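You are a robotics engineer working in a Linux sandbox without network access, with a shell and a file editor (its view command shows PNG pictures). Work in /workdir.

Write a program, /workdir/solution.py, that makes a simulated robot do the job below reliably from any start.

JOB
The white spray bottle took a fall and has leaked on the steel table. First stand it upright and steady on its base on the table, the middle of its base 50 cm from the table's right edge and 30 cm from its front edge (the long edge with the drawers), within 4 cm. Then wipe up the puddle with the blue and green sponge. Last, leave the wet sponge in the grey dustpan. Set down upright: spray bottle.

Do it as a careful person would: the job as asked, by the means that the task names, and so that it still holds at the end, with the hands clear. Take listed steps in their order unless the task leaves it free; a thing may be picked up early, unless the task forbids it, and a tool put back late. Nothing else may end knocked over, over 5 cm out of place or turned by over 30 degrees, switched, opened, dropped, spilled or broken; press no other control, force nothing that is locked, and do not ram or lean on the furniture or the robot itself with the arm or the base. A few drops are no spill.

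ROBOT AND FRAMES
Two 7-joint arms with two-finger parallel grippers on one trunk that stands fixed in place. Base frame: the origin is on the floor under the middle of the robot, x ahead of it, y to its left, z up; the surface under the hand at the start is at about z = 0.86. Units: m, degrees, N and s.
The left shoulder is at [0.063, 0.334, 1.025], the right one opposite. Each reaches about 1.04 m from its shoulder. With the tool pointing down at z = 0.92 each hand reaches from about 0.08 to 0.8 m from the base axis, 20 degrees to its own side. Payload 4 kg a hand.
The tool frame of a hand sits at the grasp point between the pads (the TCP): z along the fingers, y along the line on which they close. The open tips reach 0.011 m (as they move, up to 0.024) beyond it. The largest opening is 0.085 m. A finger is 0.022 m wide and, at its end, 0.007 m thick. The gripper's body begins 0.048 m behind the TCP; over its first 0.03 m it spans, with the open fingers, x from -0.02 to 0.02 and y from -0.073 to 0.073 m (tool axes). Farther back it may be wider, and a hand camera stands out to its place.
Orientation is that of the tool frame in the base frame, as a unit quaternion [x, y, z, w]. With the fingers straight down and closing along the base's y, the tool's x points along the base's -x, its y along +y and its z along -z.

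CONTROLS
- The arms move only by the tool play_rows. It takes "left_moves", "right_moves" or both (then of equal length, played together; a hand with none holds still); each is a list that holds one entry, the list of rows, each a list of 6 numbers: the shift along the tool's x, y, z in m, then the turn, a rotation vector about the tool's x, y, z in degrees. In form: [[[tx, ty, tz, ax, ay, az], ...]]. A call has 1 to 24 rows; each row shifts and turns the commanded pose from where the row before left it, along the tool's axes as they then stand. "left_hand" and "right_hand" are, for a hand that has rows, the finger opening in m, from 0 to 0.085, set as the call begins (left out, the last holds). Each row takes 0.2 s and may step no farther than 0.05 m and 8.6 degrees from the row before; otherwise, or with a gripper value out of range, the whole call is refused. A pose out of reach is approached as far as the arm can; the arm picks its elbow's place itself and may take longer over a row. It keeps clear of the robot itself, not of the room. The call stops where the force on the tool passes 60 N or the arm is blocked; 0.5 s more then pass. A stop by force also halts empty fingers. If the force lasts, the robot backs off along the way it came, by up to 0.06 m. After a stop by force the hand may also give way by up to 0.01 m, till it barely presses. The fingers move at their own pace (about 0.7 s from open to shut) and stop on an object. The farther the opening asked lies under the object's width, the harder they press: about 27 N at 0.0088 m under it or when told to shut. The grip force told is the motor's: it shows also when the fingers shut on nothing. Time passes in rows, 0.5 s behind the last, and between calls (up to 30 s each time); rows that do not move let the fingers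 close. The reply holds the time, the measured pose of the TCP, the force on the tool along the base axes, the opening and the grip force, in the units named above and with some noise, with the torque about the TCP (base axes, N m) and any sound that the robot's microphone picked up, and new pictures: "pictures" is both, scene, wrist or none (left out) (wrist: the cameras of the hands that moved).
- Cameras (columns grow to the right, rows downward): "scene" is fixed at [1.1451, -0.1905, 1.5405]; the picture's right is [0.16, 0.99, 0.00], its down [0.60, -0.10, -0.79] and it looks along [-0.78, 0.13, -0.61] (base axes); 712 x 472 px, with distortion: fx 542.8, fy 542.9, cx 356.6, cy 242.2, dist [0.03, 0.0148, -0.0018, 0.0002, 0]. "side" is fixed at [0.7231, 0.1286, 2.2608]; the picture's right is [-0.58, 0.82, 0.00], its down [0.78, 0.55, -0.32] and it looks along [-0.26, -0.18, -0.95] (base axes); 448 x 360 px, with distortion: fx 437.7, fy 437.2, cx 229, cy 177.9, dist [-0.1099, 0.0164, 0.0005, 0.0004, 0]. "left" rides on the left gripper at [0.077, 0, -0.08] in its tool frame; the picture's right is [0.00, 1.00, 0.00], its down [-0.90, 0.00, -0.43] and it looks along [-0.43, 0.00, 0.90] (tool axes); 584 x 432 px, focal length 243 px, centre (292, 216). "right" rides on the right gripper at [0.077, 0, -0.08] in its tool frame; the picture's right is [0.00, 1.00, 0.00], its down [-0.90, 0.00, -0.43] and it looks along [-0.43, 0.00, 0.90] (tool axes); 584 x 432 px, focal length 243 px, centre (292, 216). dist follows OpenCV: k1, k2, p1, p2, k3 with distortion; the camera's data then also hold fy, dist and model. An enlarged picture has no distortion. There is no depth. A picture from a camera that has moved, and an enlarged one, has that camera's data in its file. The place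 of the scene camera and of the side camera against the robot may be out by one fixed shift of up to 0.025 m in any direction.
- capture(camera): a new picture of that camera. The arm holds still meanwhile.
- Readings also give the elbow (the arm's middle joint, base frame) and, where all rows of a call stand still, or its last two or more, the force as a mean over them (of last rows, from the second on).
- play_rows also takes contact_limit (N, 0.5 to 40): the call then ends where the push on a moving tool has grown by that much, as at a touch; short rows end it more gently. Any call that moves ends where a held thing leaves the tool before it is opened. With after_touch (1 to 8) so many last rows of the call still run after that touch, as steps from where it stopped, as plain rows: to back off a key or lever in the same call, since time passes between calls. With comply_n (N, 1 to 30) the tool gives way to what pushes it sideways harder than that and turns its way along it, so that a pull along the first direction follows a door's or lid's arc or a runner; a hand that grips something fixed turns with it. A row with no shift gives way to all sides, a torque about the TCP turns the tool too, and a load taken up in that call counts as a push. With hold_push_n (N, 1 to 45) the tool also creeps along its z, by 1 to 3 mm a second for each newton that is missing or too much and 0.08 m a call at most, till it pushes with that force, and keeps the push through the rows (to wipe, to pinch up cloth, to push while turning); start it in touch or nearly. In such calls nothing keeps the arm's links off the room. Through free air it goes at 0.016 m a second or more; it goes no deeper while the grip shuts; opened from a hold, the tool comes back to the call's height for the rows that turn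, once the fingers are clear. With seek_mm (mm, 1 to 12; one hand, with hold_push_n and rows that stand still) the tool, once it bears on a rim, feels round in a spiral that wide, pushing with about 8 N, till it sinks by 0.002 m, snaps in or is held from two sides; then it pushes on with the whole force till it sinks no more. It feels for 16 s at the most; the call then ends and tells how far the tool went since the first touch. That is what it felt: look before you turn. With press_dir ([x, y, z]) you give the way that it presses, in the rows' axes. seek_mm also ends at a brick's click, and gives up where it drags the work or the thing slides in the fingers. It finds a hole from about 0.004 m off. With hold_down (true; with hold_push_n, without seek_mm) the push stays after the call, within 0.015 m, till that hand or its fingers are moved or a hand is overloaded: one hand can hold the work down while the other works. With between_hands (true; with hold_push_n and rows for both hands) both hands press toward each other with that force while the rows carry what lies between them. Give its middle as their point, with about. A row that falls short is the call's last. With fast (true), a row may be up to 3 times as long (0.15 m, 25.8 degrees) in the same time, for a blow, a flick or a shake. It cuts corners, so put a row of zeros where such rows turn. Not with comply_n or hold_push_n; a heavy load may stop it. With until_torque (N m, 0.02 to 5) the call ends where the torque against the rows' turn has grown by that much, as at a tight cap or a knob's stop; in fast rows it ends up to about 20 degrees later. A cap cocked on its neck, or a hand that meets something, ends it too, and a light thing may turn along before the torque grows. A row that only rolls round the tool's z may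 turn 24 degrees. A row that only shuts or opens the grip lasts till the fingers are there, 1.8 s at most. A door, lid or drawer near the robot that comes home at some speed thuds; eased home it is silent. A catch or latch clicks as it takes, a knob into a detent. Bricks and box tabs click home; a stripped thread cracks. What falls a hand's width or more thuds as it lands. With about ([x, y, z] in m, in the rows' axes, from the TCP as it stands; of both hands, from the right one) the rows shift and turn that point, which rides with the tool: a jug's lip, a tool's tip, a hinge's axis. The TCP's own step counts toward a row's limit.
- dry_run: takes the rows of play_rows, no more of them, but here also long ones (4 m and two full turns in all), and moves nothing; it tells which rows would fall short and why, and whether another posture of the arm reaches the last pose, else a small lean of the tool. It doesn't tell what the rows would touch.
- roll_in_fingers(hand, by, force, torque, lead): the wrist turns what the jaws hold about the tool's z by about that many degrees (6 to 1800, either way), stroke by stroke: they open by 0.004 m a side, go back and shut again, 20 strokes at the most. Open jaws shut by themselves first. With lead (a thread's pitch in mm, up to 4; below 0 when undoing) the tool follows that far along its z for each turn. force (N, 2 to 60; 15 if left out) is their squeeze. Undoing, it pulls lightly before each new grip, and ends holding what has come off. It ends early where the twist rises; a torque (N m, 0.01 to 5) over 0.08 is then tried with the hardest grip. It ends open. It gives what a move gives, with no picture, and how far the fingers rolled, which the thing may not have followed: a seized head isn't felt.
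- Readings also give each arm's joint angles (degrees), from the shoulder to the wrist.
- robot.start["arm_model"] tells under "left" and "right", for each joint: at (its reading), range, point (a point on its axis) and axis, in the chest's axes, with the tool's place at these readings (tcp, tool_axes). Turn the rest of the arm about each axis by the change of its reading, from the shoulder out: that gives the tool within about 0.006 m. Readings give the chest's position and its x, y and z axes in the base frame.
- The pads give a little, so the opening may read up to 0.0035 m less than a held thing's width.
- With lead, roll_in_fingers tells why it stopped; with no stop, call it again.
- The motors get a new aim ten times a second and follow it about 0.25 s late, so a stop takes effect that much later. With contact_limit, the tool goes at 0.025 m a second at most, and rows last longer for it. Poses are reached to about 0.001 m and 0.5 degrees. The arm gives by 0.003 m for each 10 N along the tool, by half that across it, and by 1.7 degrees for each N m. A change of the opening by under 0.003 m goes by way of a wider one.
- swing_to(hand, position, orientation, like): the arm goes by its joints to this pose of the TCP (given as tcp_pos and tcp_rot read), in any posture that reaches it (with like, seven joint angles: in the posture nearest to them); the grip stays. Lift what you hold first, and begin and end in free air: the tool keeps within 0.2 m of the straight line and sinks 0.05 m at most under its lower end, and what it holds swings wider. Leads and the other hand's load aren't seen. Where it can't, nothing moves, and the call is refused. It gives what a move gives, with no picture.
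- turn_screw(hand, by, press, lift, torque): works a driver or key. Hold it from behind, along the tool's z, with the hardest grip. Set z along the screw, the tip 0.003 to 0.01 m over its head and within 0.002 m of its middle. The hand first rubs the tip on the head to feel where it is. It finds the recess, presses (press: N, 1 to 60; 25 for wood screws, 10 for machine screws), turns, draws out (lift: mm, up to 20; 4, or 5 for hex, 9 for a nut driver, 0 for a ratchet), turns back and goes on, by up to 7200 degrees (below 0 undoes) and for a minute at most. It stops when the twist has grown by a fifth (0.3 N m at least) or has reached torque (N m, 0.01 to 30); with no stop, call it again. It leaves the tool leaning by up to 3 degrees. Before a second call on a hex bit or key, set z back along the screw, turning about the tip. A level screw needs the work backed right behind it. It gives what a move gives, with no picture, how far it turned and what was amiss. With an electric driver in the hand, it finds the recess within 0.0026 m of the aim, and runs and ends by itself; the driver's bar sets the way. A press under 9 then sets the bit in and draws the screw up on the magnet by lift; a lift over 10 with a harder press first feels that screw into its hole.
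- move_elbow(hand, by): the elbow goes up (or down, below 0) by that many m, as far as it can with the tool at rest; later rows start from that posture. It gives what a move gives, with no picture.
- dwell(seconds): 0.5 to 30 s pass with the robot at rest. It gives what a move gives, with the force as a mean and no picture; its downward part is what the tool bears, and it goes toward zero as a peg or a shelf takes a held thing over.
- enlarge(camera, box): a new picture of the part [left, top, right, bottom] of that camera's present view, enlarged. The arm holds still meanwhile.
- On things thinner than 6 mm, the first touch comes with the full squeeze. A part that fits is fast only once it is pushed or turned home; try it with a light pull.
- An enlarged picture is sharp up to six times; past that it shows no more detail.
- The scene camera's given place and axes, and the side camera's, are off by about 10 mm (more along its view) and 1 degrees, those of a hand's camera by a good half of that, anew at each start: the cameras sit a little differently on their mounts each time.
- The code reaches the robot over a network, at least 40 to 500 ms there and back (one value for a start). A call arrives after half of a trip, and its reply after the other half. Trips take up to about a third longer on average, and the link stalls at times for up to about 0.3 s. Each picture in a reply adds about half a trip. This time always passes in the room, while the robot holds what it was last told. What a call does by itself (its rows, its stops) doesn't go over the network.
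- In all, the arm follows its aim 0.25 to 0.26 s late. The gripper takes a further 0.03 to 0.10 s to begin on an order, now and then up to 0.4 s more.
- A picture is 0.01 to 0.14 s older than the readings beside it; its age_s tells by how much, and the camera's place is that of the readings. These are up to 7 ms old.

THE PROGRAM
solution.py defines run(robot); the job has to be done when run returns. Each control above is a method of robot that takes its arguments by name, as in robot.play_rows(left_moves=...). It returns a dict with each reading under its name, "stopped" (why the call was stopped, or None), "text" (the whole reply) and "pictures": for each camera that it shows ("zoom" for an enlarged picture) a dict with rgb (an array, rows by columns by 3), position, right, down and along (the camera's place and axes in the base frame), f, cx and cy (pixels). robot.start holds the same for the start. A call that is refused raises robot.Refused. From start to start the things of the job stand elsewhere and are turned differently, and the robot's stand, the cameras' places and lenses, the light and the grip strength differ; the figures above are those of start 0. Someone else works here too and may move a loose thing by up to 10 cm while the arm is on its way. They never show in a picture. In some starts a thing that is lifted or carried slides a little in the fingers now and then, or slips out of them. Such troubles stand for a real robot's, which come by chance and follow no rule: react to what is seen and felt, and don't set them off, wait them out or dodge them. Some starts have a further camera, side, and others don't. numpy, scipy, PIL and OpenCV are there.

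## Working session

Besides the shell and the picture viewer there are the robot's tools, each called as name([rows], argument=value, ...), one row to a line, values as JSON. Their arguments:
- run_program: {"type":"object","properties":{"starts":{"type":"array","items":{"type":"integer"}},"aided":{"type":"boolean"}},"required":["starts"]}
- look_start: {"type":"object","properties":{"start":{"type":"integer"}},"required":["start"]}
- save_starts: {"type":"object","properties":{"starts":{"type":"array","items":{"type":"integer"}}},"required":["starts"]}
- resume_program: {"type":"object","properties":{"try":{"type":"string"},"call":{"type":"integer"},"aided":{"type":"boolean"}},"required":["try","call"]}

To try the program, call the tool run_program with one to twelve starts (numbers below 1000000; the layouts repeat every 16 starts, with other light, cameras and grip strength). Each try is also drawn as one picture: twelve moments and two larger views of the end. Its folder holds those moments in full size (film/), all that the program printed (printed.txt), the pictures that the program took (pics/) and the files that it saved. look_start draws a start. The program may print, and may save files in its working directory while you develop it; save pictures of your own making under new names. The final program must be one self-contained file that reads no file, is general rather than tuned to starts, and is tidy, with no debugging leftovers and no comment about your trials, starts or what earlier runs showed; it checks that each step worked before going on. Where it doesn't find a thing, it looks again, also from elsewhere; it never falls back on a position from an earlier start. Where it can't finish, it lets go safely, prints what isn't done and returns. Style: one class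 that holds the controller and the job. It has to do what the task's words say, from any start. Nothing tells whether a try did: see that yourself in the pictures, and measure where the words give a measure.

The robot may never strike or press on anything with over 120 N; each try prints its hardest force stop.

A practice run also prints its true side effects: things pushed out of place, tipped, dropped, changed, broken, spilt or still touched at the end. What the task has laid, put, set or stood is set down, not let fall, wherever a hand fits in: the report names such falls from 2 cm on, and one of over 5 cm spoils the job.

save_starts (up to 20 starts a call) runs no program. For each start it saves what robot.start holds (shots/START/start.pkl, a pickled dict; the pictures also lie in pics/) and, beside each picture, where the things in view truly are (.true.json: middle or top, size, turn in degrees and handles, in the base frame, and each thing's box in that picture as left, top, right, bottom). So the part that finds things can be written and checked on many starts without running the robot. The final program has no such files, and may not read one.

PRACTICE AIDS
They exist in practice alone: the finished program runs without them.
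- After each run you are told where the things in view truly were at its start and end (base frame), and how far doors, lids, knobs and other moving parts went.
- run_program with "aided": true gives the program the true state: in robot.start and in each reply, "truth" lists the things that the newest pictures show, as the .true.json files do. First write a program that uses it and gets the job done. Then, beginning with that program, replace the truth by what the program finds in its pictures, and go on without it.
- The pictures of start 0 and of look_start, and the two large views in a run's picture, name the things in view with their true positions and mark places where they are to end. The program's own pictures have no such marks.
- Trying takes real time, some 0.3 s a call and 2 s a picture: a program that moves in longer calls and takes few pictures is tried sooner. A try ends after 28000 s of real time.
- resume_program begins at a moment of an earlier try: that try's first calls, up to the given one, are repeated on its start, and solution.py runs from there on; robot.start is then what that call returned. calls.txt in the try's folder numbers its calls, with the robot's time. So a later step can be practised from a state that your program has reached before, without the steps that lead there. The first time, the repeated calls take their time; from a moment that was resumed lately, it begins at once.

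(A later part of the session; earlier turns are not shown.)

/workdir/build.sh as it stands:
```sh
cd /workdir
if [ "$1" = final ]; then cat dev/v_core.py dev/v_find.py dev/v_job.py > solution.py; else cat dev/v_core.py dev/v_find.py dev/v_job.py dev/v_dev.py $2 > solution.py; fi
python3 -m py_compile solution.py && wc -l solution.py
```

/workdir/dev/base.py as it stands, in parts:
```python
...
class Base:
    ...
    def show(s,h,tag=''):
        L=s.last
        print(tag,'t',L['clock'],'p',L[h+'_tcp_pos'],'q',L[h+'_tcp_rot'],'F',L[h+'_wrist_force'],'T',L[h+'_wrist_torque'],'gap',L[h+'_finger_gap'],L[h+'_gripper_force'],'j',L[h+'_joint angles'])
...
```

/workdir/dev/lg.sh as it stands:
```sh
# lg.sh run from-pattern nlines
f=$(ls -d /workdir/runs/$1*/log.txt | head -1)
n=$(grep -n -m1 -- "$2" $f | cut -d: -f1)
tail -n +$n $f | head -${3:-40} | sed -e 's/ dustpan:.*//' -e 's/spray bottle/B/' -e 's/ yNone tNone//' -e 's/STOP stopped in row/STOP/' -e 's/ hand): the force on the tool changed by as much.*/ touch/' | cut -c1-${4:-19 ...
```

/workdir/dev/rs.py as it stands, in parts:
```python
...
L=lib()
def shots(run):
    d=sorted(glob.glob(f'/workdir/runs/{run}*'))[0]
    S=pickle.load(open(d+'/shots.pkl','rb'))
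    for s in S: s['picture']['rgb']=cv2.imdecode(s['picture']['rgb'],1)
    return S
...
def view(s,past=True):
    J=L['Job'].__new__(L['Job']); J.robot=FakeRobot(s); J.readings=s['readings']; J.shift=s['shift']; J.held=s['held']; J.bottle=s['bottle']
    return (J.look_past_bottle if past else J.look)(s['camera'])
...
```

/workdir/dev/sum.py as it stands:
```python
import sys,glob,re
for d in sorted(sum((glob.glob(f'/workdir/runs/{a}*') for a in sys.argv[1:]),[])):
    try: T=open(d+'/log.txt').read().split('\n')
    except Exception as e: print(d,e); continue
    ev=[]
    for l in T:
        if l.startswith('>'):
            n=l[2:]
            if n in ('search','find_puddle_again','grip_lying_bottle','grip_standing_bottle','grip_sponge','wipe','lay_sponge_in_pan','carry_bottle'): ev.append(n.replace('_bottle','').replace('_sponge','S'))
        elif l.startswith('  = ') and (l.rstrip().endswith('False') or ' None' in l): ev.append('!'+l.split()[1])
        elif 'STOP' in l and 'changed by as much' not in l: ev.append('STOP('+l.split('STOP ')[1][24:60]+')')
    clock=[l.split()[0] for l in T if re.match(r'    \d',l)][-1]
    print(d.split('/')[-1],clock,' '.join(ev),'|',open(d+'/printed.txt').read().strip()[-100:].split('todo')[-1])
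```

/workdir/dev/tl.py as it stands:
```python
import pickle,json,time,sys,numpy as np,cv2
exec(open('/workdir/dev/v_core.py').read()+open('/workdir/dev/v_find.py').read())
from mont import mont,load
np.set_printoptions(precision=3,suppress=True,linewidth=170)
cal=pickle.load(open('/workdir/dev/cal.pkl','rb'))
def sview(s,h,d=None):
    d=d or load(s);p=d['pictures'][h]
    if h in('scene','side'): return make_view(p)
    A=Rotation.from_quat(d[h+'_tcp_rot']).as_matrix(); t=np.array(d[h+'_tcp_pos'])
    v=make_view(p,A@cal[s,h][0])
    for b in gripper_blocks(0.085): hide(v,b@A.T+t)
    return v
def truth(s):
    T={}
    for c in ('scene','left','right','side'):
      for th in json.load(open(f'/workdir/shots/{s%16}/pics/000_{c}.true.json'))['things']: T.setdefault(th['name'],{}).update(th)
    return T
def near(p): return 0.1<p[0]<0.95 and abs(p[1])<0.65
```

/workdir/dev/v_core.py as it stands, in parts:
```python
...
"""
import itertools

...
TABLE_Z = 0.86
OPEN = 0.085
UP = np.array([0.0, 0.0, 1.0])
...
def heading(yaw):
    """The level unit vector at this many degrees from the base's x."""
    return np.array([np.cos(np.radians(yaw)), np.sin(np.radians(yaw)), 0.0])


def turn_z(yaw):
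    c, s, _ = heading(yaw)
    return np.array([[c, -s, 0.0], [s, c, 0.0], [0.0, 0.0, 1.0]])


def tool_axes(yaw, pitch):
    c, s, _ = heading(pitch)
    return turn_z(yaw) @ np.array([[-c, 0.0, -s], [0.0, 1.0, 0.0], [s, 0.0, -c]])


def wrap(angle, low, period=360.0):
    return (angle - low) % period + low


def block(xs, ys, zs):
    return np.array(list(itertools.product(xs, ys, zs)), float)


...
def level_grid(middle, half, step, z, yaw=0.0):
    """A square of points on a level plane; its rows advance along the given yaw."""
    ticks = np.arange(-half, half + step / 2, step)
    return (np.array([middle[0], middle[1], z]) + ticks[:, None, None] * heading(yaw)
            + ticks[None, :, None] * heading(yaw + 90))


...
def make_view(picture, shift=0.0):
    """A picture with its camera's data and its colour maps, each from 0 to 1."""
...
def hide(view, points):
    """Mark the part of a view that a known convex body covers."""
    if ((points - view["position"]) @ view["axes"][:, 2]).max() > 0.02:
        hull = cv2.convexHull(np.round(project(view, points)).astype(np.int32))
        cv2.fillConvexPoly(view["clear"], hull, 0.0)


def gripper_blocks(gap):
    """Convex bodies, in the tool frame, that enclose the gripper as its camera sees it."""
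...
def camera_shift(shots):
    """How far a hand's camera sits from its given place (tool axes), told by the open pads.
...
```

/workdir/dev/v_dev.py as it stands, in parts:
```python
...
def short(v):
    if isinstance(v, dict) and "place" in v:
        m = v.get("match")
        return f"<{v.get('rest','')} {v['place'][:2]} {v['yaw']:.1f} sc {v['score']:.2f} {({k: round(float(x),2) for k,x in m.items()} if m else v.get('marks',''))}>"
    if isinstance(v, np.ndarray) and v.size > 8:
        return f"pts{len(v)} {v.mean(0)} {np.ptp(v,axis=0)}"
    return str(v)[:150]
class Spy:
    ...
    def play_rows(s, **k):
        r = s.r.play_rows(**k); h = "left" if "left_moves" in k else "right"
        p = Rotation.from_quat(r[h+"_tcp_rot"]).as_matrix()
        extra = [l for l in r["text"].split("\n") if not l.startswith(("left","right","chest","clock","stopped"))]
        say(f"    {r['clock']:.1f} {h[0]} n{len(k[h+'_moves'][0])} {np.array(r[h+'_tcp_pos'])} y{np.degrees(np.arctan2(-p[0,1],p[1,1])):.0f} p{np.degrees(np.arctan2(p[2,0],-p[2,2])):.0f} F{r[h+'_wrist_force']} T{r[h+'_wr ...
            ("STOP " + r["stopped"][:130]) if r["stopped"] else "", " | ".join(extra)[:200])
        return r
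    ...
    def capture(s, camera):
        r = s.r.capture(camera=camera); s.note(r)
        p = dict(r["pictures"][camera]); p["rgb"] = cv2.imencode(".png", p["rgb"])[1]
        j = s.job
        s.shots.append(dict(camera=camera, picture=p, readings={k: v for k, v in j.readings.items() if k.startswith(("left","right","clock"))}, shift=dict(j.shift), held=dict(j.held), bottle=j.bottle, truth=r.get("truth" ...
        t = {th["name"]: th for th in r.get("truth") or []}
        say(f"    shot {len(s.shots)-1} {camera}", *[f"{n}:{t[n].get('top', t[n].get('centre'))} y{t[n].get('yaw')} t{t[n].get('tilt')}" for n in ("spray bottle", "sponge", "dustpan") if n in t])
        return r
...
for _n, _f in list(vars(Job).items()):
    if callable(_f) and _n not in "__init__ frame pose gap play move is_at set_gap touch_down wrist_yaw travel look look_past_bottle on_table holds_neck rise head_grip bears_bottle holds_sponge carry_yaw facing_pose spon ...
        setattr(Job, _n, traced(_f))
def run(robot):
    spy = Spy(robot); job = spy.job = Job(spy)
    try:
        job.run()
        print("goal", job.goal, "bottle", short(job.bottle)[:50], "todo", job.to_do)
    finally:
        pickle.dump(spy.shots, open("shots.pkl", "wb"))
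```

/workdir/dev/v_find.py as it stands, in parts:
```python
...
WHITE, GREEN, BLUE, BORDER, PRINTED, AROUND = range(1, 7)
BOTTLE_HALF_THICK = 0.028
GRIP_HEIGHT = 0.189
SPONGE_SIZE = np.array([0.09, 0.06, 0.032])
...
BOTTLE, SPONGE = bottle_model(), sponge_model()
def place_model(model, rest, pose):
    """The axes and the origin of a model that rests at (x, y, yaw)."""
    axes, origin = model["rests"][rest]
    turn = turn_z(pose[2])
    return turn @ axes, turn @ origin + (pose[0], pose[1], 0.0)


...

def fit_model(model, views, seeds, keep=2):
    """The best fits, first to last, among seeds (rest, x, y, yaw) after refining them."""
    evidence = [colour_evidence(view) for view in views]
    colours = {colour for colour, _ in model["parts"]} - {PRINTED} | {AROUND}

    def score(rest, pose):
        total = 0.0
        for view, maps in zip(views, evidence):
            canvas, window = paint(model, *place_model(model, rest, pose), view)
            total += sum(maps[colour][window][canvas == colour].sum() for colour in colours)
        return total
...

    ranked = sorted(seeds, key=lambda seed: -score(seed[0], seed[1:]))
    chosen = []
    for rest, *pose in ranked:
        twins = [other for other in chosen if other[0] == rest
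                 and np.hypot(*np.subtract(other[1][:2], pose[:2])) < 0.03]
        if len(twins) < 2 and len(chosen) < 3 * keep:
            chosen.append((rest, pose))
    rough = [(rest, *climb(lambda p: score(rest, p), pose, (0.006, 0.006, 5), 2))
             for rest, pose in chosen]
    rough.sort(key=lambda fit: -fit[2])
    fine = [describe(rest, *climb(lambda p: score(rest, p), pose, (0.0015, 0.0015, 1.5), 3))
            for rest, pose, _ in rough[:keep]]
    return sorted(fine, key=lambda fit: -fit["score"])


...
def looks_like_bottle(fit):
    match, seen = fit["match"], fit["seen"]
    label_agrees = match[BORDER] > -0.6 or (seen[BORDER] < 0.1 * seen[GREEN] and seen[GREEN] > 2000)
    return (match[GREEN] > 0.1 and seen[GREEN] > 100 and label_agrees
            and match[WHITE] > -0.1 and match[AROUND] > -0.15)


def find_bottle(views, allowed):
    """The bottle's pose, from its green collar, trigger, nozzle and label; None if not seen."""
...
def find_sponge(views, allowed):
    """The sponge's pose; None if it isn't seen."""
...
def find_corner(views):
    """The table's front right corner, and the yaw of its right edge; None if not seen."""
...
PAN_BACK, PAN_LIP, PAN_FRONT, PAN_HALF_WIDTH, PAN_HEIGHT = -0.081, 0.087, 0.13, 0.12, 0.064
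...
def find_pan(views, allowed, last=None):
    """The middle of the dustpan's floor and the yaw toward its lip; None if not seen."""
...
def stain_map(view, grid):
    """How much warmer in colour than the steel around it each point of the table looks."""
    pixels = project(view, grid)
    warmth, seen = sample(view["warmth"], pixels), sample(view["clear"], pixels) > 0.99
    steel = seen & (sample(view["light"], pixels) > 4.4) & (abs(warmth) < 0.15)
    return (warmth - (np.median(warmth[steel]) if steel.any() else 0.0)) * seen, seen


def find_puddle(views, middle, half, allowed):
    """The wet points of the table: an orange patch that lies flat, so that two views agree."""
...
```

```bash
cd /workdir; sh dev/lg.sh 011_start16 "> raise_bottle" 44 170 | sed 's/ sponge:.*//'; python3 dev/rs.py 011_start16 3 13,14,15,16,17,18 0.75 x
```

```text
> raise_bottle
    44.6 l n17 [0.317 0.115 1.013] y15 p18 F[-1.0, 0.3, -4.2] T[0.01, 0.1, 0.05] g0.030/40.9 j[21, 15, -9, 97, -10, 80, 137]  
    48.9 l n18 [0.414 0.063 1.038] y69 p34 F[-2.3, 0.3, -1.8] T[0.09, 0.21, 0.12] g0.030/41.1 j[14, 19, 0, 93, -34, 74, 108]  
    53.1 l n18 [0.447 0.156 1.051] y105 p68 F[0.5, -0.7, -1.7] T[0.01, 0.01, -0.1] g0.030/40.7 j[-13, 20, 6, 124, -74, 77, 143]  
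> hang_bottle
    54.1 l n2 [0.445 0.157 1.057] y105 p68 F[0.4, -0.3, -8.3] T[0.06, -0.06, -0.02] g0.030/41.1 j[-13, 19, 6, 123, -74, 77, 141]  
    55.1 l n2 [0.446 0.156 1.064] y105 p68 F[0.6, -0.6, -8.1] T[0.03, -0.01, 0.0] g0.030/40.9 j[-13, 18, 6, 123, -73, 77, 140]  
  = hang_bottle True 
> set_down
    56.8 l n24 [0.446 0.155 1.052] y105 p68 F[-0.6, -0.5, -3.7] T[-0.05, -0.03, -0.05] g0.030/40.8 j[-13, 20, 6, 124, -74, 77, 142] STOP 5 (left touch
  = set_down True 
> let_go
    58.2 l n3 [0.446 0.155 1.052] y105 p68 F[0.2, 0.7, 0.2] T[0.0, 0.01, 0.0] g0.046/0.0 j[-13, 19, 6, 124, -74, 76, 143]  
    61.4 l n13 [0.415 0.273 1.051] y105 p68 F[-0.1, -0.5, 0.2] T[0.03, 0.01, 0.03] g0.046/0.1 j[-28, 23, 12, 119, -60, 90, 147]  
    shot 13 left B:[0.442, 0.14, 0.995] y12.0 t0
  = find_bottle <standing [0.445 0.137] 102.0 sc 2852.41 {1: -0.0, 2: 0.78, 4: 0.32, 6: -0.02}> 0.09s
> grip_standing_bottle
    65.7 l n17 [0.412 0.213 1.19 ] y67 p30 F[0.5, 0.7, 0.1] T[-0.01, 0.0, -0.02] g0.085/0.0 j[-4, 13, 0, 71, -27, 106, 111]  
    69.7 l n17 [0.408 0.129 1.19 ] y12 p-25 F[0.1, 0.4, -0.3] T[-0.01, 0.01, -0.04] g0.085/0.0 j[27, 1, -18, 84, 21, 81, 121]  
    shot 14 left B:[0.442, 0.14, 0.995] y12.0 t0
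  = find_bottle None 0.13s
  = grip_standing_bottle False 
> search
    shot 15 scene B:[0.442, 0.14, 0.995] y12.0 t0
  = find_bottle <standing [0.403 0.181] 106.4 sc 113.81 {1: -0.07, 2: 0.68, 4: 0.64, 6: -0.02}> 0.27s
    72.4 l n7 [0.351 0.172 1.181] y10 p-0 F[0.5, -0.2, -0.5] T[0.01, 0.03, -0.01] g0.085/0.0 j[17, 3, -11, 78, 0, 98, 141]  
    shot 16 left B:[0.442, 0.14, 0.995] y12.0 t0
  = find_bottle None 0.16s
    75.6 l n11 [0.308 0.046 1.201] y55 p-15 F[-1.0, 0.3, 0.4] T[-0.02, -0.03, 0.01] g0.085/0.1 j[45, 14, -21, 64, 19, 109, 64]  
    shot 17 left B:[0.442, 0.14, 0.995] y12.0 t0
  = find_bottle <standing [0.44  0.146] 114.2 sc 516.19 {1: -0.03, 2: 0.68, 4: -0.05, 6: -0.07}> 0.12s
  = search <standing [0.44  0.146] 114.2 sc 516.19 {1: -0.03, 2: 0.68, 4: -0.05, 6: -0.07}> 
> grip_standing_bottle
    78.0 l n8 [0.405 0.131 1.19 ] y24 p-25 F[-0.2, 1.0, -0.5] T[0.03, -0.02, -0.03] g0.085/0.0 j[29, 4, -19, 81, 25, 87, 106]  
    shot 18 left B:[0.442, 0.14, 0.995] y12.0 t0
  = find_bottle None 0.14s
  = grip_standing_bottle False 
> search
    shot 19 scene B:[0.442, 0.14, 0.995] y12.0 t0
  = find_bottle <standing [0.403 0.181] 106.4 sc 113.60 {1: -0.07, 2: 0.68, 4: 0.64, 6: -0.03}> 0.30s
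    80.9 l n7 [0.35  0.171 1.179] y10 p-0 F[-0.2, -0.4, -0.1] T[0.02, -0.03, -0.02] g0.085/0.1 j[17, 2, -11, 79, 0, 97, 140]  
    shot 20 left B:[0.442, 0.14, 0.995] y12.0 t0
  = find_bottle <lying [ 0.346 -0.27 ] 190.0 sc 71.61 {1: -0.01, 2: 0.58, 4: 0.0, 6: -0.03}> 0.20s
  = search <lying [ 0.346 -0.27 ] 190.0 sc 71.61 {1: -0.01, 2: 0.58, 4: 0.0, 6: -0.03}> 
```

View /workdir/viz/rs.png

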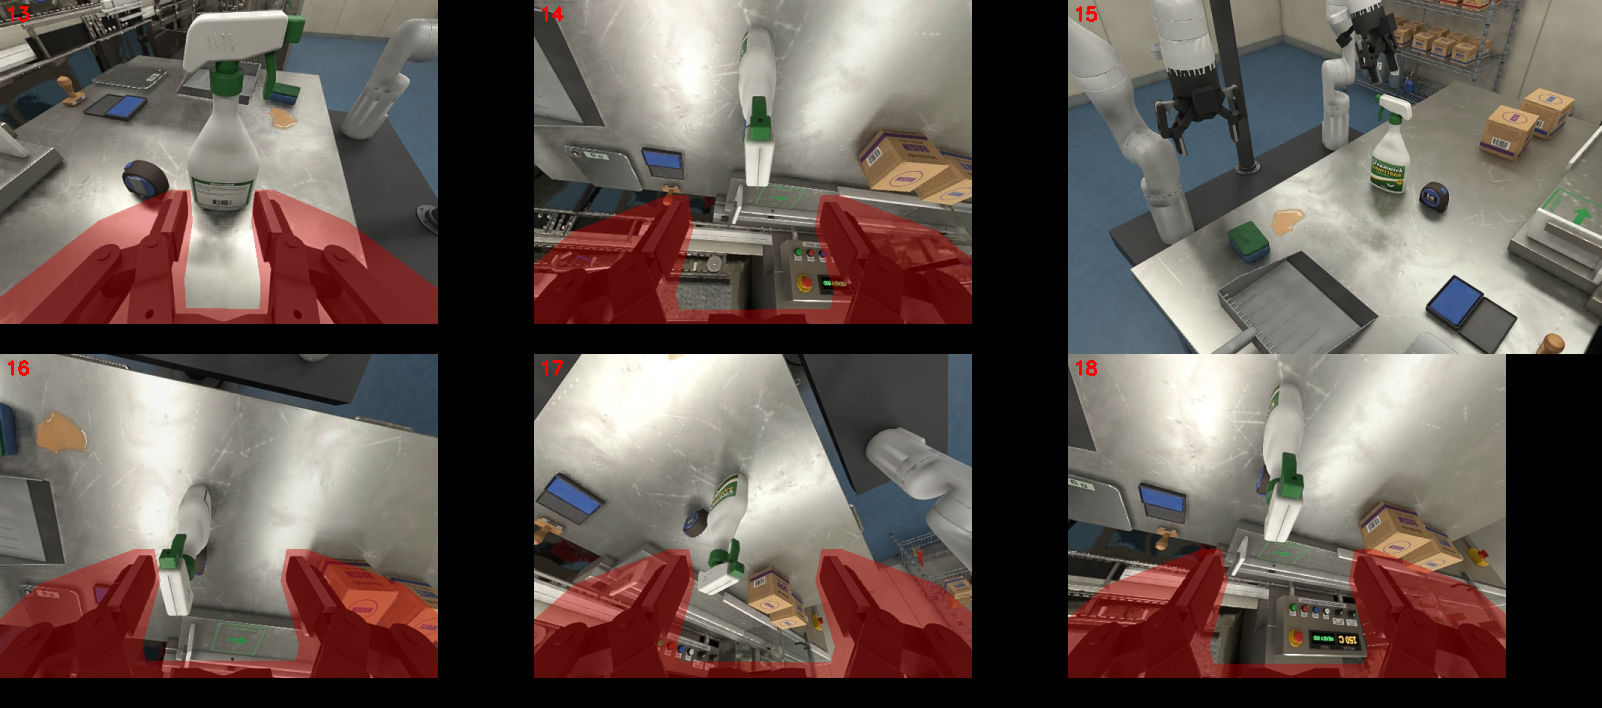

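```bash
cd /workdir; python3 - <<'EOF'
def R(a,b):
    global s
    assert s.count(a)>=1,a
    s=s.replace(a,b)
s=open('dev/v_find.py').read()
R('''def fit_model(model, views, seeds, keep=2):
    """The best fits, first to last, among seeds (rest, x, y, yaw) after refining them."""
''','''def fit_model(model, views, seeds, turn=True, keep=2):
    """The best fits, first to last, among seeds (rest, x, y, yaw) after refining them."""
    steps = np.array([0.006, 0.006, 5.0 if turn else 0.0])
''')
R('pose, (0.006, 0.006, 5), 2))','pose, steps, 2))')
R('pose, (0.0015, 0.0015, 1.5), 3))','pose, steps / 4, 3))')
R('''    label_agrees = match[BORDER] > -0.6 or (seen[BORDER] < 0.1 * seen[GREEN] and seen[GREEN] > 2000)
    return (match[GREEN] > 0.1 and seen[GREEN] > 100 and label_agrees
            and match[WHITE] > -0.1 and match[AROUND] > -0.15)
''','''    label_shows = seen[BORDER] > 0.1 * seen[GREEN]
    return ((match[BORDER] > -0.6 if label_shows else seen[GREEN] > 2000)
            and match[GREEN] > 0.1 and seen[GREEN] > 100
            and match[WHITE] > -0.1 and match[AROUND] > -0.15)
''')
open('dev/v_find.py','w').write(s)
EOF
cat > /tmp/t.py <<'EOF'
import sys; sys.path.insert(0,'/workdir/dev')
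from rs import *
np.set_printoptions(precision=3,suppress=True,linewidth=170)
for run in ('011_start16','011_start3','011_start10','011_start8'):
    S=shots(run); n=0
    for i,s in enumerate(S):
        if 'grip_standing_bottle' in s['stack'] and n<2:
            n+=1
            b=s['bottle']; v=view(s,False); T={t['name']:t for t in s['truth']}['spray bottle']
            g=np.array(T['centre'])[:2]+0.002*L['heading'](T['yaw'])[:2]
            for turn in (False,True):
                f=L['fit_model'](L['BOTTLE'],[v],[('standing',*b['place'][:2],b['yaw'])],turn)[0]
                print(run,i,turn,'prior',(b['place'][:2]-g)*1000,round(b['yaw']-90-T['yaw']),'fit',(f['place'][:2]-g)*1000,round(f['yaw']-90-T['yaw']),{k:round(float(x),2) for k,x in f['match'].items()},{k:int(x) for k,x in f['seen'].items()})
EOF
python3 /tmp/t.py; cd dev; python3 t_all.py b 0 32 left;  python3 t_all.py b 0 32 scene
```

```text
011_start16 14 False prior [ 1.194 -3.42 ] 0 fit [-1.431 -0.42 ] 0 {1: -0.01, 2: 0.79, 4: -0.39, 6: -0.01} {1: 7400, 2: 1485, 4: 153, 6: 2345}
011_start16 14 True prior [ 1.194 -3.42 ] 0 fit [ 0.069 -3.42 ] -4 {1: -0.01, 2: 0.74, 4: -0.48, 6: -0.01} {1: 7504, 2: 1533, 4: 180, 6: 2370}
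011_start16 18 False prior [-3.729  5.638] 12 fit [-4.479  9.388] 12 {1: -0.02, 2: 0.79, 4: -0.49, 6: -0.06} {1: 7322, 2: 1470, 4: 163, 6: 2351}
011_start16 18 True prior [-3.729  5.638] 12 fit [-4.479  9.388] 12 {1: -0.02, 2: 0.79, 4: -0.49, 6: -0.06} {1: 7322, 2: 1470, 4: 163, 6: 2351}
011_start3 13 False prior [-0.552  0.657] -1 fit [0.948 0.657] -1 {1: -0.02, 2: 0.79, 4: -0.55, 6: -0.01} {1: 7872, 2: 1656, 4: 159, 6: 2438}
011_start3 13 True prior [-0.552  0.657] -1 fit [0.948 0.657] -1 {1: -0.02, 2: 0.78, 4: -0.62, 6: -0.01} {1: 7840, 2: 1689, 4: 153, 6: 2447}
011_start3 17 False prior [1.672 3.954] 0 fit [0.922 2.079] 0 {1: -0.02, 2: 0.81, 4: -0.39, 6: -0.02} {1: 8220, 2: 1697, 4: 191, 6: 2461}
011_start3 17 True prior [1.672 3.954] 0 fit [ 2.047 -0.171] -2 {1: -0.02, 2: 0.79, 4: -0.62, 6: -0.02} {1: 8065, 2: 1712, 4: 164, 6: 2484}
011_start10 13 False prior [ 1.345 -4.207] 0 fit [-0.53  -0.457] 0 {1: -0.02, 2: 0.75, 4: -0.4, 6: -0.01} {1: 7612, 2: 1568, 4: 159, 6: 2402}
011_start10 13 True prior [ 1.345 -4.207] 0 fit [-2.405  6.293] 8 {1: -0.02, 2: 0.74, 4: -0.77, 6: -0.02} {1: 7659, 2: 1562, 4: 157, 6: 2410}
011_start10 17 False prior [-9.186 14.597] 26 fit [-9.561 17.597] 26 {1: -0.03, 2: 0.61, 4: -0.54, 6: -0.04} {1: 7552, 2: 1566, 4: 164, 6: 2394}
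011_start10 17 True prior [-9.186 14.597] 26 fit [-8.436 16.847] 26 {1: -0.03, 2: 0.61, 4: -0.51, 6: -0.05} {1: 7572, 2: 1571, 4: 156, 6: 2386}
011_start8 17 False prior [-1.12  -2.641] 0 fit [ 0.005 -0.016] 0 {1: -0.01, 2: 0.79, 4: -0.44, 6: 0.0} {1: 7089, 2: 1377, 4: 162, 6: 2316}
011_start8 17 True prior [-1.12  -2.641] 0 fit [ 0.755 -1.891] -3 {1: -0.01, 2: 0.78, 4: -0.33, 6: 0.0} {1: 7110, 2: 1378, 4: 152, 6: 2312}
011_start8 21 False prior [-12.79  14.41] 27 fit [-12.79   19.285] 27 {1: -0.03, 2: 0.6, 4: -0.61, 6: -0.04} {1: 6951, 2: 1358, 4: 155, 6: 2311}
011_start8 21 True prior [-12.79  14.41] 27 fit [-11.665  19.66 ] 27 {1: -0.03, 2: 0.62, 4: -0.63, 6: -0.04} {1: 6926, 2: 1338, 4: 157, 6: 2288}
b ['left'] 32
 mean [-1.227 -0.764  0.455  0.582 -0.002  0.344 -0.005  1.     0.172]
 std  [2.007 2.273 1.003 0.093 0.001 0.192 0.002 0.    0.018]
 min  [-4.122 -5.205 -0.625  0.395 -0.006 -0.104 -0.011  1.     0.136]
 max  [ 3.295  2.893  3.625  0.843 -0.     0.702 -0.002  1.     0.208]
b ['scene'] 32
 mean [-6.039  9.553  0.592  0.608 -0.007  0.599 -0.009  1.     0.186]
 std  [17.638 21.934  1.348  0.146  0.004  0.246  0.007  0.     0.024]
 min  [-43.211 -30.873  -1.25    0.232  -0.016  -0.073  -0.032   1.      0.12 ]
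 max  [35.712 71.457  4.75   0.843 -0.001  0.881 -0.     1.     0.225]
[[  0.     35.712 -12.943   0.625   0.423  -0.016   0.356  -0.009   1.      0.204]
 [  1.     -9.202  15.925   4.75    0.437  -0.006   0.422  -0.002   1.      0.195]
 [  2.    -12.539  38.6     0.938   0.529  -0.002   0.468  -0.002   1.      0.15 ]
 [  3.      4.29  -23.929   4.062   0.463  -0.004   0.41   -0.007   1.      0.156]
 [  4.    -10.66   -3.133  -0.625   0.709  -0.006   0.833  -0.01    1.      0.204]
 [  5.     -6.826  22.169  -0.625   0.711  -0.011   0.786  -0.005   1.      0.211]
 [  6.    -35.446 -30.873   0.      0.678  -0.004   0.856  -0.009   1.      0.173]
 [  7.     14.762  -1.752   0.      0.387  -0.003   0.505  -0.001   1.      0.181]]
```

```bash
cd /workdir; cp dev/v_job.py dev/v_job_old3.py; cat > dev/v_job.py <<'EOF'


# ---------------------------------------------------------------- the controller and the job

SIDE = {"left": 1.0, "right": -1.0}
CAMERA_PLACE = np.array([0.077, 0.0, -0.08])
SPOT_FROM_CORNER = np.array([0.30, 0.50, 0.0])
TRAVEL_Z = TABLE_Z + 0.13
OVER_BOTTLE_Z = TABLE_Z + 0.335
BOTTLE_WEIGHT = 7.8
NECK_GAP, SPONGE_GAP = 0.046, 0.076
SIDE_TURN, SIDE_PITCH = 105.0, 68.0
HEAD_HEIGHT, HEAD_PITCH = 0.248, -25.0
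WIPE_PUSH = 5.0
ATTEMPTS = 8


def pose_at(point, z, yaw, pitch=0.0):
    return np.array([point[0], point[1], z, yaw, pitch], float)


def backed_off(pose, by):
    return pose - (*by * tool_axes(*pose[3:])[:, 2], 0, 0)


def level_distance(a, b):
    return float(np.hypot(a[0] - b[0], a[1] - b[1]))


def seen_from(thing, point):
    """How far a point lies from a thing's place: along the thing's yaw, and to the left of it."""
    return ((point[0], point[1], TABLE_Z) - thing["place"]) @ turn_z(thing["yaw"])[:, :2]


def standing_at(point, yaw):
    return {"rest": "standing", "place": np.array([point[0], point[1], TABLE_Z]), "yaw": yaw}


class Job:
    """Drives the two arms through the job. A RuntimeError means that it can't go on."""

    def __init__(self, robot):
        self.robot = robot
        self.readings = dict(robot.start)
        chest = np.array(robot.start["chest position"])
        self.shoulder = {hand: chest + robot.start["arm_model"][hand]["point"][1] for hand in SIDE}
        self.yaw = dict.fromkeys(SIDE, 0.0)
        self.shift = {hand: np.zeros(3) for hand in SIDE}
        self.held = dict.fromkeys(SIDE)
        self.corner = self.goal = self.puddle = self.bottle = self.sponge = self.pan = None

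    # ------------------------------------------------------------ moving

    def frame(self, hand):
        return (np.array(self.readings[hand + "_tcp_pos"]),
                Rotation.from_quat(self.readings[hand + "_tcp_rot"]).as_matrix())

    def pose(self, hand):
        """The measured pose, its yaw counted on from where the wrist was last."""
        position, axes = self.frame(hand)
        yaw = wrap(np.degrees(np.arctan2(-axes[0, 1], axes[1, 1])), self.yaw[hand] - 180)
        return pose_at(position, position[2], yaw, np.degrees(np.arctan2(axes[2, 0], -axes[2, 2])))

    def gap(self, hand):
        return self.readings[hand + "_finger_gap"]

    def play(self, hand, rows, gap=None, **options):
        """Plays rows; True if nothing stopped them."""
        if gap is not None:
            options[hand + "_hand"] = gap
        reply = self.robot.play_rows(**{hand + "_moves": [rows]}, **options)
        self.readings.update(reply)
        self.yaw[hand] = self.pose(hand)[3]
        return not reply["stopped"]

    def rows_through(self, hand, poses):
        position, axes = self.frame(hand)
        rows = []
        for pose in poses:
            shift = axes.T @ (pose[:3] - position)
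            shift *= min(1.0, 0.049 / max(np.linalg.norm(shift), 1e-9))
            turn = Rotation.from_matrix(axes.T @ tool_axes(*pose[3:])).as_rotvec(degrees=True)
            turn *= min(1.0, 8.5 / max(np.linalg.norm(turn), 1e-9))
            rows.append([*shift.tolist(), *turn.tolist()])
            position = position + axes @ shift
            axes = axes @ Rotation.from_rotvec(turn, degrees=True).as_matrix()
        return rows

    def move(self, hand, *poses, speed=0.2, spin=36.0, **options):
        """Moves through poses at up to speed (m/s) and spin (degrees/s); True if it got there.

        Moves in free air start and end softly; those that feel or press go at an even pace.
        """
        eased = not options.keys() & {"contact_limit", "hold_push_n"}
        path = np.array([self.pose(hand), *poses])
        legs = np.diff(path, axis=0)
        seconds = np.maximum(np.linalg.norm(legs[:, :3], axis=1) / speed,
                             np.linalg.norm(legs[:, 3:], axis=1) / spin) + 1e-6
        marks = np.concatenate([[0.0], np.cumsum(seconds)])
        count = marks[-1] / 0.2 * (1.5 if eased else 1.0) + 1
        calls = int(np.ceil(count / 24))
        share = np.linspace(0, 1, int(np.ceil(count / calls)) + 1)[1:]
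        if eased:
            share = share * share * (3 - 2 * share)
        for call in range(calls):
            times = (call + share) * marks[-1] / calls
            aims = np.column_stack([np.interp(times, marks, column) for column in path.T])
            played = self.play(hand, self.rows_through(hand, aims), **options)
            error = self.pose(hand) - aims[-1]
            if not played or np.linalg.norm(error[:3]) > 0.015 or np.linalg.norm(error[3:]) > 5:
                return False
        return True

    def set_gap(self, hand, gap):
        return self.play(hand, [[0.0] * 6] * 3, gap=gap)

    def rise(self, hand, by):
        return self.move(hand, self.pose(hand) + (0, 0, by, 0, 0), speed=0.08)

    def feel_toward(self, hand, pose, force):
        """Moves gently to a pose; False if the hand meets something on the way."""
        return self.move(hand, pose, speed=0.025, contact_limit=force)

    def set_down(self, hand, force):
        """Lowers the hand till what it holds bears on something; True if it does."""
        pose = self.pose(hand)
        return not self.feel_toward(hand, pose_at(pose, TABLE_Z + 0.022, *pose[3:]), force)

    def let_go(self, hand):
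        """Opens the fingers and draws them back, level if they point sideways."""
        pose = self.pose(hand)
        self.set_gap(hand, SPONGE_GAP if self.held[hand] == "sponge" or pose[4] < -15 else NECK_GAP)
        self.held[hand] = None
        away = pose + (*0.1 * heading(pose[3]), 0, 0) if pose[4] > 45 else backed_off(pose, 0.1)
        self.move(hand, away, speed=0.08)

    def wrist_yaw(self, hand, point, yaw):
        """The same direction as yaw, counted so that the last joint can turn to it there."""
        ahead, aside = point[:2] - self.shoulder[hand][:2]
        side = SIDE[hand]
        return side * wrap(side * yaw, side * np.degrees(np.arctan2(aside, ahead)) - 22)

    def travel(self, hand, pose, **options):
        """Goes to a pose above the clutter, and over the bottle where that may be in the way."""
        start = self.pose(hand)
        height = TRAVEL_Z
        if self.bottle is None:
            height = OVER_BOTTLE_Z
        elif self.bottle["rest"] == "standing":
            way = np.linspace(start, pose, 30)
            near = np.linalg.norm(way[:, :2] - self.bottle["place"][:2], axis=1) < 0.16
            if (near & (way[:, 2] < OVER_BOTTLE_Z - 0.02)).any():
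                height = OVER_BOTTLE_Z
        via = [pose_at(end, height, end[3], min(end[4], 30.0))
               for end in (start, pose) if end[2] < height - 0.02]
        return self.move(hand, *via, pose, **options)

    def park(self, hand):
        self.travel(hand, pose_at((0.36, 0.32 * SIDE[hand]), TABLE_Z + 0.32, 15 * SIDE[hand]))

    # ------------------------------------------------------------ looking

    def look(self, camera):
        """A new view, with what the camera's own gripper covers marked as hidden."""
        picture = self.robot.capture(camera=camera)["pictures"][camera]
        if camera not in SIDE:
            return make_view(picture)
        position, axes = self.frame(camera)
        view = make_view(picture, axes @ self.shift[camera])
        bodies = gripper_blocks(self.gap(camera))
        if self.held[camera] == "sponge":
            bodies.append(block((-0.052, 0.052), (-0.036, 0.036), (-0.005, 0.042)))
        for body in bodies:
            hide(view, body @ axes.T + position)
        return view

    def look_past_bottle(self, hand):
        view = self.look(hand)
        axes, origin = place_model(BOTTLE, self.bottle["rest"],
                                   (*self.bottle["place"][:2], self.bottle["yaw"]))
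        hide(view, block((-0.06, 0.065), (-0.035, 0.035), (0, 0.275)) @ axes.T + origin)
        return view

    def on_table(self, point):
        """Whether a point lies over the part of the table that the arms work on."""
        deep, along = seen_from(self.corner, point)
        return -0.12 < deep < 0.7 and -0.06 < along < 1.15

    def go_to_see(self, hand, point, turn, pitch):
        """Brings the hand's camera high over a point, which is to show clear of fingers and load."""
        yaw, offset = SIDE[hand] * turn, tool_axes(SIDE[hand] * turn, pitch) @ CAMERA_PLACE
        lead = 0.42 * np.tan(np.radians((0 if self.held[hand] else 18) - pitch))
        x, y = point[:2] - (lead * heading(yaw) + offset)[:2]
        self.travel(hand, pose_at((np.clip(x, 0.27, 0.6), y), OVER_BOTTLE_Z, yaw, pitch))

    def search(self, hand, finder, name, last=None):
        """Looks for a thing where it was last, where the fixed camera shows it, then all over."""
        look = self.look if finder is find_bottle else self.look_past_bottle

        def places():
            if last is not None:
                yield last["place"]
            rough = finder([self.look("scene")], self.on_table)
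            if rough is not None:
                yield rough["place"]
            for x, y in itertools.product((0.4, 0.62), (0.3, 0.1, -0.1)):
                yield np.array([x, SIDE[hand] * y])

        for point in places():
            for turn, pitch in ((10, -10), (55, -20)):
                self.go_to_see(hand, point, turn, pitch)
                fit = finder([look(hand)], self.on_table)
                if fit is not None:
                    return fit
        raise RuntimeError(f"the {name} is nowhere to be seen")

    def calibrate(self, hand):
        """Finds where the hand's camera really sits, from its open fingers over the steel."""
        side, shots = SIDE[hand], []
        for x, y, turn, pitch in ((0.38, 0.2, 5, 0), (0.42, 0.25, 10, 10), (0.40, 0.24, 25, -5)):
            self.move(hand, pose_at((x, side * y), TABLE_Z + 0.3, side * turn, pitch), gap=OPEN)
            shots.append((self.look(hand), *self.frame(hand)))
        self.shift[hand], contrast = camera_shift(shots)
        if contrast < 0.15:
            raise RuntimeError(f"the {hand} camera doesn't show its fingers")

    def survey(self):
        """Finds the table's corner and with it the bottle's spot; notes where the rest lies.

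        The edges count only as seen from above the table, where its sides don't show.
        """
        for hand in SIDE:
            self.calibrate(hand)
        views = []
        for x, y, pitch in ((0.44, -0.25, 12), (0.46, -0.13, 16), (0.36, -0.33, 10),
                            (0.55, -0.35, 8)):
            self.move("right", pose_at((x, y), TABLE_Z + 0.29, -8, pitch))
            views.append(self.look("right"))
            corner = self.corner or find_corner(views[-1:])
            if corner and min(seen_from(corner, views[-1]["position"])) > 0.01:
                self.corner = corner
            if self.corner and len(views) > 1:
                break
        else:
            raise RuntimeError("the table's edges can't be made out")
        self.goal = self.corner["place"] + turn_z(self.corner["yaw"]) @ SPOT_FROM_CORNER
        self.puddle = find_puddle(views, (0.55, 0), 0.55, self.on_table)
        self.sponge = find_sponge(views, self.on_table)
        self.pan = find_pan(views, self.on_table)
        self.bottle = find_bottle([self.look("left")], self.on_table)
        self.park("right")

    # ------------------------------------------------------------ the bottle

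    def stand_bottle(self):
        """Rears the bottle up where it lies and carries it over; ends once it is seen on its spot."""
        hand = "left"
        for _ in range(2 * ATTEMPTS):
            self.bottle = self.bottle or self.search(hand, find_bottle, "spray bottle")
            place = self.bottle["place"]
            suits_left = place[1] > 0 or level_distance(place, self.shoulder["left"]) < 0.66
            if suits_left != (hand == "left"):
                self.park(hand)
                hand = "left" if suits_left else "right"
            if self.bottle["rest"] != "standing":
                if self.grip_lying_bottle(hand):
                    self.raise_bottle(hand)
            elif self.face_bottle(hand):
                if level_distance(self.bottle["place"], self.goal) < 0.02:
                    self.park(hand)
                    return
                if self.grip_standing_bottle(hand):
                    self.carry_bottle(hand)
            if self.held[hand]:
                self.let_go(hand)
                self.bottle = self.bottle or find_bottle([self.look(hand)], self.on_table)
        raise RuntimeError("the spray bottle won't stand on its spot")

    def holds_bottle(self, hand):
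        return self.held[hand] == "bottle" and 0.018 < self.gap(hand) < 0.04

    def bears_bottle(self, hand):
        load = -self.readings[hand + "_wrist_force"][2]
        return self.holds_bottle(hand) and load > 0.7 * BOTTLE_WEIGHT

    def bottle_has_stayed(self, hand, within):
        """Whether the bottle, seen from close by, is still in its place; notes that more exactly."""
        seed = (self.bottle["rest"], *self.bottle["place"][:2], self.bottle["yaw"])
        fit = fit_model(BOTTLE, [self.look(hand)], [seed], turn=False)[0]
        stayed = fit["match"][GREEN] > 0.2 and level_distance(fit["place"], seed[1:]) < within
        if stayed:
            self.bottle = fit
        return stayed

    def close_on_bottle(self, hand, grip, gap):
        """Feels its way in to a grip and shuts the fingers, unless the bottle has been moved."""
        if not (self.move(hand, backed_off(grip, 0.055), speed=0.1, gap=gap)
                and self.bottle_has_stayed(hand, 0.007)):
            return False
        self.held[hand] = "bottle"
        return (self.feel_toward(hand, grip, 4) and self.bottle_has_stayed(hand, 0.007)
                and self.set_gap(hand, 0.0) and self.holds_bottle(hand))

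    def grip_lying_bottle(self, hand):
        """Takes the bottle by its neck from above, the camera over its head."""
        neck = self.bottle["place"]
        yaw = self.wrist_yaw(hand, neck, self.bottle["yaw"])
        self.travel(hand, pose_at(neck, TRAVEL_Z, yaw), gap=OPEN)
        self.bottle = find_bottle([self.look(hand)], self.on_table)
        if self.bottle is None or self.bottle["rest"] == "standing":
            return False
        turned = wrap(self.bottle["yaw"] - yaw, -180)
        if level_distance(self.bottle["place"], neck) > 0.012 or abs(turned) > 6:
            return False
        grip = pose_at(self.bottle["place"], TABLE_Z + BOTTLE_HALF_THICK, yaw + turned)
        return self.close_on_bottle(hand, grip, NECK_GAP)

    def raise_bottle(self, hand):
        """Rears the bottle up on the edge of its base, which bears half of its weight.

        The neck swivels between the pads. Lifting it straight up first draws the base clear of
        what lies behind it; the neck then circles the base till the hand comes from its own side.
        """
        start = self.pose(hand)
        self.bottle = None

        def neck_from_edge(rise, yaw):
            c, s, _ = heading(rise)
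            return ((BOTTLE_HALF_THICK * s - NECK_HEIGHT * c) * heading(yaw)
                    + (NECK_HEIGHT * s + BOTTLE_HALF_THICK * c) * UP)

        def pitch_at(rise):
            return np.interp(rise, (0, 15, 45, 90), (0, 0, 18, SIDE_PITCH))

        lift = [pose_at(start, TABLE_Z + neck_from_edge(rise, 0)[2], start[3], pitch_at(rise))
                for rise in (15, 30, 45)]
        middle = lift[-1][:3] - neck_from_edge(45, start[3]) + 0.02 * heading(start[3])
        arc = []
        for share in np.linspace(0, 1, 13)[1:]:
            yaw = start[3] + (SIDE[hand] * SIDE_TURN - start[3]) * min(1.0, 1.3 * share)
            rise = 45 + 45 * share ** 1.5
            neck = middle - 0.02 * heading(yaw) + neck_from_edge(rise, yaw) + 0.002 * share * UP
            arc.append(pose_at(neck, neck[2], yaw, pitch_at(rise)))
        if (self.move(hand, *lift, speed=0.06) and self.holds_bottle(hand)
                and self.move(hand, *arc, speed=0.07, spin=25) and self.hang_bottle(hand)
                and self.set_down(hand, 5) and self.holds_bottle(hand)):
            self.bottle = standing_at(arc[-1], arc[-1][3])

    def hang_bottle(self, hand):
        """Lifts the upright bottle just clear of the table, however far it has slid."""
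        for _ in range(8):
            was_clear = self.bears_bottle(hand)
            if not (self.holds_bottle(hand) and self.rise(hand, 0.007)):
                return False
            if was_clear:
                break
        return self.bears_bottle(hand)

    def face_bottle(self, hand):
        """Measures the standing bottle from a flat side; True if it is about where it should be."""
        last = self.bottle
        usual = SIDE[hand] * (SIDE_TURN + 15)
        yaw = np.clip(wrap(last["yaw"], usual - 90, 180), usual - 45, usual + 45)
        pose = pose_at(last["place"] + 0.175 * heading(yaw), TABLE_Z + 0.22, yaw, SIDE_PITCH)
        is_beside = self.pose(hand)[4] > 45 and level_distance(self.pose(hand), pose) < 0.1
        (self.move if is_beside else self.travel)(hand, pose, gap=OPEN)
        self.bottle = find_bottle([self.look(hand)], self.on_table)
        return (self.bottle is not None and self.bottle["rest"] == "standing"
                and level_distance(self.bottle["place"], last["place"]) < 0.03)

    def grip_standing_bottle(self, hand):
        """Takes the bottle by the flat sides of its head from above, clear of the trigger."""
        yaw = min((self.wrist_yaw(hand, self.bottle["place"], self.bottle["yaw"] + turn)
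                   for turn in (-90, 90)), key=abs)

        def grip():
            return pose_at(self.bottle["place"], TABLE_Z + HEAD_HEIGHT, yaw, HEAD_PITCH)

        return (self.travel(hand, backed_off(grip(), 0.095)) and self.bottle_has_stayed(hand, 0.012)
                and self.close_on_bottle(hand, grip(), 0.06))

    def carry_bottle(self, hand):
        """Carries the bottle low over the table, leg by leg, to its spot and stands it there."""
        is_clear = False
        for _ in range(int(level_distance(self.pose(hand), self.goal) / 0.08) + 5):
            if not (is_clear or self.hang_bottle(hand)):
                break
            pose = self.pose(hand)
            way = pose_at(self.goal, pose[2], 15 * SIDE[hand], HEAD_PITCH) - pose
            if np.hypot(*way[:2]) < 0.003:
                break
            leg = way / np.ceil(np.hypot(*way[:2]) / 0.08)
            is_clear = self.feel_toward(hand, pose + leg, 3) and self.bears_bottle(hand)
        if self.bears_bottle(hand):
            self.set_down(hand, 5)
        self.bottle = standing_at(self.pose(hand), self.pose(hand)[3] + 90)

    # ------------------------------------------------------------ the sponge

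    def holds_sponge(self):
        return self.held["right"] == "sponge" and self.readings["right_gripper_force"] > 2.5

    def sponge_section(self):
        """The sponge's width and height as it lay when it was last seen."""
        return SPONGE_SIZE[[2, 1]] if self.sponge["rest"] == "on edge" else SPONGE_SIZE[1:]

    def take_sponge(self):
        """Ends with the sponge in the right hand, taking it up again if it has slipped out."""
        for _ in range(ATTEMPTS):
            if self.holds_sponge():
                return
            if self.held["right"]:
                self.let_go("right")
            self.sponge = (find_sponge([self.look_past_bottle("right")], self.on_table)
                           or self.search("right", find_sponge, "sponge", self.sponge))
            self.grip_sponge()
        if not self.holds_sponge():
            raise RuntimeError("the sponge won't stay in the fingers")

    def grip_sponge(self):
        """Takes the sponge across its narrow side, the camera away from the bottle."""
        place = self.sponge["place"]

        def awkwardness(yaw):
            room = level_distance(place - 0.09 * heading(yaw), self.bottle["place"])
            return abs(yaw + 60) + 1000 * (room < 0.12)

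        yaw = min((self.wrist_yaw("right", place, self.sponge["yaw"] + flip) for flip in (0, 180)),
                  key=awkwardness)
        width, height = self.sponge_section()
        for go, z in ((self.travel, TRAVEL_Z), (self.move, TABLE_Z + height + 0.045)):
            if not go("right", pose_at(place, z, yaw), gap=SPONGE_GAP):
                return
            found = find_sponge([self.look_past_bottle("right")], self.on_table)
            if found is None:
                return
            self.sponge, turned = found, wrap(found["yaw"] - yaw, -90, 180)
            if level_distance(found["place"], place) > 0.012 or abs(turned) > 8:
                return
            place, yaw = found["place"], yaw + turned
        if self.feel_toward("right", pose_at(place, TABLE_Z + height - 0.004, yaw), 4):
            self.set_gap("right", 0.6 * width)
            self.held["right"] = "sponge"
        self.rise("right", 0.03)

    # ------------------------------------------------------------ the puddle

    def search_puddle(self):
        for x, y in itertools.product((0.38, 0.58), (-0.15, 0.05, -0.33, 0.25)):
            hand, views = "right" if y < 0 else "left", []
            for pitch in (5, -25):
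                self.go_to_see(hand, np.array([x, y]), 10, pitch)
                views.append(self.look_past_bottle(hand))
            self.park(hand)
            puddle = find_puddle(views, (x, y), 0.3, self.on_table)
            if puddle is not None:
                return puddle
        raise RuntimeError("the puddle is nowhere to be seen")

    def wipe_puddle(self):
        """Wipes till the table is seen to be dry."""
        if self.puddle is None:
            self.puddle = self.search_puddle()
        wet = self.puddle
        for _ in range(ATTEMPTS):
            self.take_sponge()
            if self.wipe(wet):
                wet = self.wet_points()
                if len(wet) < 25:
                    return
        raise RuntimeError("the table stays wet")

    def wipe(self, wet):
        """Draws the sponge to and fro over the wet points, twice; True if it got through."""
        yaw = self.corner["yaw"]
        local = wet @ turn_z(yaw)
        low, high = local.min(0), local.max(0)
        inset = min(0.02, (high[0] - low[0]) / 2)
        lanes = np.linspace(low[0] + inset, high[0] - inset,
                            int(np.ceil((high[0] - low[0] - 2 * inset) / 0.03)) + 1)
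        ends, path = [low[1] - 0.025, high[1] + 0.025], []
        for lane in (*lanes, *lanes[::-1]):
            path += [turn_z(yaw) @ (lane, end, 0) for end in ends]
            ends.reverse()

        def draw_to(point):
            aim = pose_at(point, self.pose("right")[2], yaw)
            return self.move("right", aim, speed=0.05, hold_push_n=WIPE_PUSH) and self.holds_sponge()

        over = pose_at(path[0], TABLE_Z + self.sponge_section()[1] + 0.035, yaw)
        done = (self.travel("right", over) and self.holds_sponge() and self.set_down("right", 3)
                and self.holds_sponge() and all(map(draw_to, path[1:])))
        self.rise("right", 0.03)
        return done

    def wet_points(self):
        """The points of the table, where the puddle was, that still show its colour.

        Two views have to agree, since the steel mirrors other things.
        """
        middle = self.puddle.mean(0)
        grid = level_grid(middle, 0.13, 0.002, TABLE_Z)
        stains = []
        for ahead, aside in ((0.06, -0.01), (0.04, -0.11)):
            self.travel("right", pose_at(middle + (ahead, aside, 0), TABLE_Z + 0.15, 0))
            stain, seen = stain_map(self.look_past_bottle("right"), grid)
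            stains.append(np.where(seen, ndimage.gaussian_filter(stain, 1.5), np.inf))
        stain = np.min(stains, 0)
        near = np.linalg.norm(grid - middle, axis=2) < np.ptp(self.puddle, axis=0).max() / 2 + 0.05
        return grid[near & np.isfinite(stain) & (stain > 0.05)]

    # ------------------------------------------------------------ the dustpan

    def stow_sponge(self):
        for _ in range(ATTEMPTS):
            self.take_sponge()
            self.pan = self.pan or self.search("right", find_pan, "dustpan")
            if self.lay_sponge_in_pan() and self.sponge_is_in_pan():
                self.park("right")
                return
        raise RuntimeError("the sponge won't stay in the dustpan")

    def lay_sponge_in_pan(self):
        """Lays the sponge on the pan's floor, unless the pan has been moved or the sponge lost."""
        place = self.pan["place"]
        yaw = wrap(self.pan["yaw"] + 90, -165, 180) - 10
        self.travel("right", pose_at(place, TABLE_Z + 0.19, yaw))
        self.pan = find_pan([self.look_past_bottle("right")], self.on_table, self.pan)
        if self.pan is None or level_distance(self.pan["place"], place) > 0.03:
            return False
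        over = pose_at(self.pan["place"], TABLE_Z + 0.115, yaw)
        if not (self.holds_sponge() and self.move("right", over, speed=0.1)
                and self.set_down("right", 3) and self.holds_sponge()
                and self.pose("right")[2] < TABLE_Z + self.sponge_section()[1] + 0.03):
            return False
        self.let_go("right")
        return True

    def sponge_is_in_pan(self):
        self.pan = self.search("right", find_pan, "dustpan", self.pan)
        found = find_sponge([self.look_past_bottle("right")], self.on_table)
        if found is None:
            return False
        self.sponge, (deep, across) = found, seen_from(self.pan, found["place"])
        return PAN_BACK + 0.03 < deep < PAN_LIP - 0.035 and abs(across) < PAN_HALF_WIDTH - 0.035

    # ------------------------------------------------------------ the whole job

    def withdraw(self, hand):
        """Puts down what the hand still holds, the sponge where it lay, and moves clear."""
        if self.held[hand] == "sponge" and self.holds_sponge():
            self.travel(hand, pose_at(self.sponge["place"], TRAVEL_Z, self.pose(hand)[3]))
            self.set_down(hand, 3)
        elif self.bears_bottle(hand):
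            self.set_down(hand, 5)
        if self.held[hand]:
            self.let_go(hand)
        self.park(hand)

    def run(self):
        steps = [("find the table's edges", self.survey),
                 ("stand the spray bottle on its spot", self.stand_bottle),
                 ("wipe up the puddle", self.wipe_puddle),
                 ("leave the sponge in the dustpan", self.stow_sponge),
                 ("see that the bottle still stands on its spot", self.stand_bottle)]
        for index, (_, step) in enumerate(steps):
            try:
                step()
            except (RuntimeError, self.robot.Refused) as trouble:
                print(f"Stopped: {trouble}. Not done:", "; ".join(name for name, _ in steps[index:]))
                for hand in SIDE:
                    with contextlib.suppress(self.robot.Refused):
                        self.withdraw(hand)
                return


def run(robot):
    Job(robot).run()
EOF
sed -i 's/GRIP_HEIGHT/NECK_HEIGHT/g' dev/v_find.py; sed -i 's/^import itertools/import contextlib\nimport itertools/' dev/v_core.py
python3 - <<'EOF'
d=open('/workdir/dev/v_dev.py').read()
d=d.replace('holds_neck ','holds_bottle rows_through feel_toward sponge_section ').replace(', "todo", job.to_do','').replace('m = v.get("match")','m = v.get("match"); v = {"score": 0, **v}')
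open('/workdir/dev/v_dev.py','w').write(d)
d=open('/workdir/dev/sum.py').read()
d=d.replace("'find_puddle_again'","'search_puddle','face_bottle'").replace(".strip()[-100:].split('todo')[-1]",".split('goal')[0][:80]")
open('/workdir/dev/sum.py','w').write(d)
EOF
sh build.sh
```

```text
1196 solution.py
```

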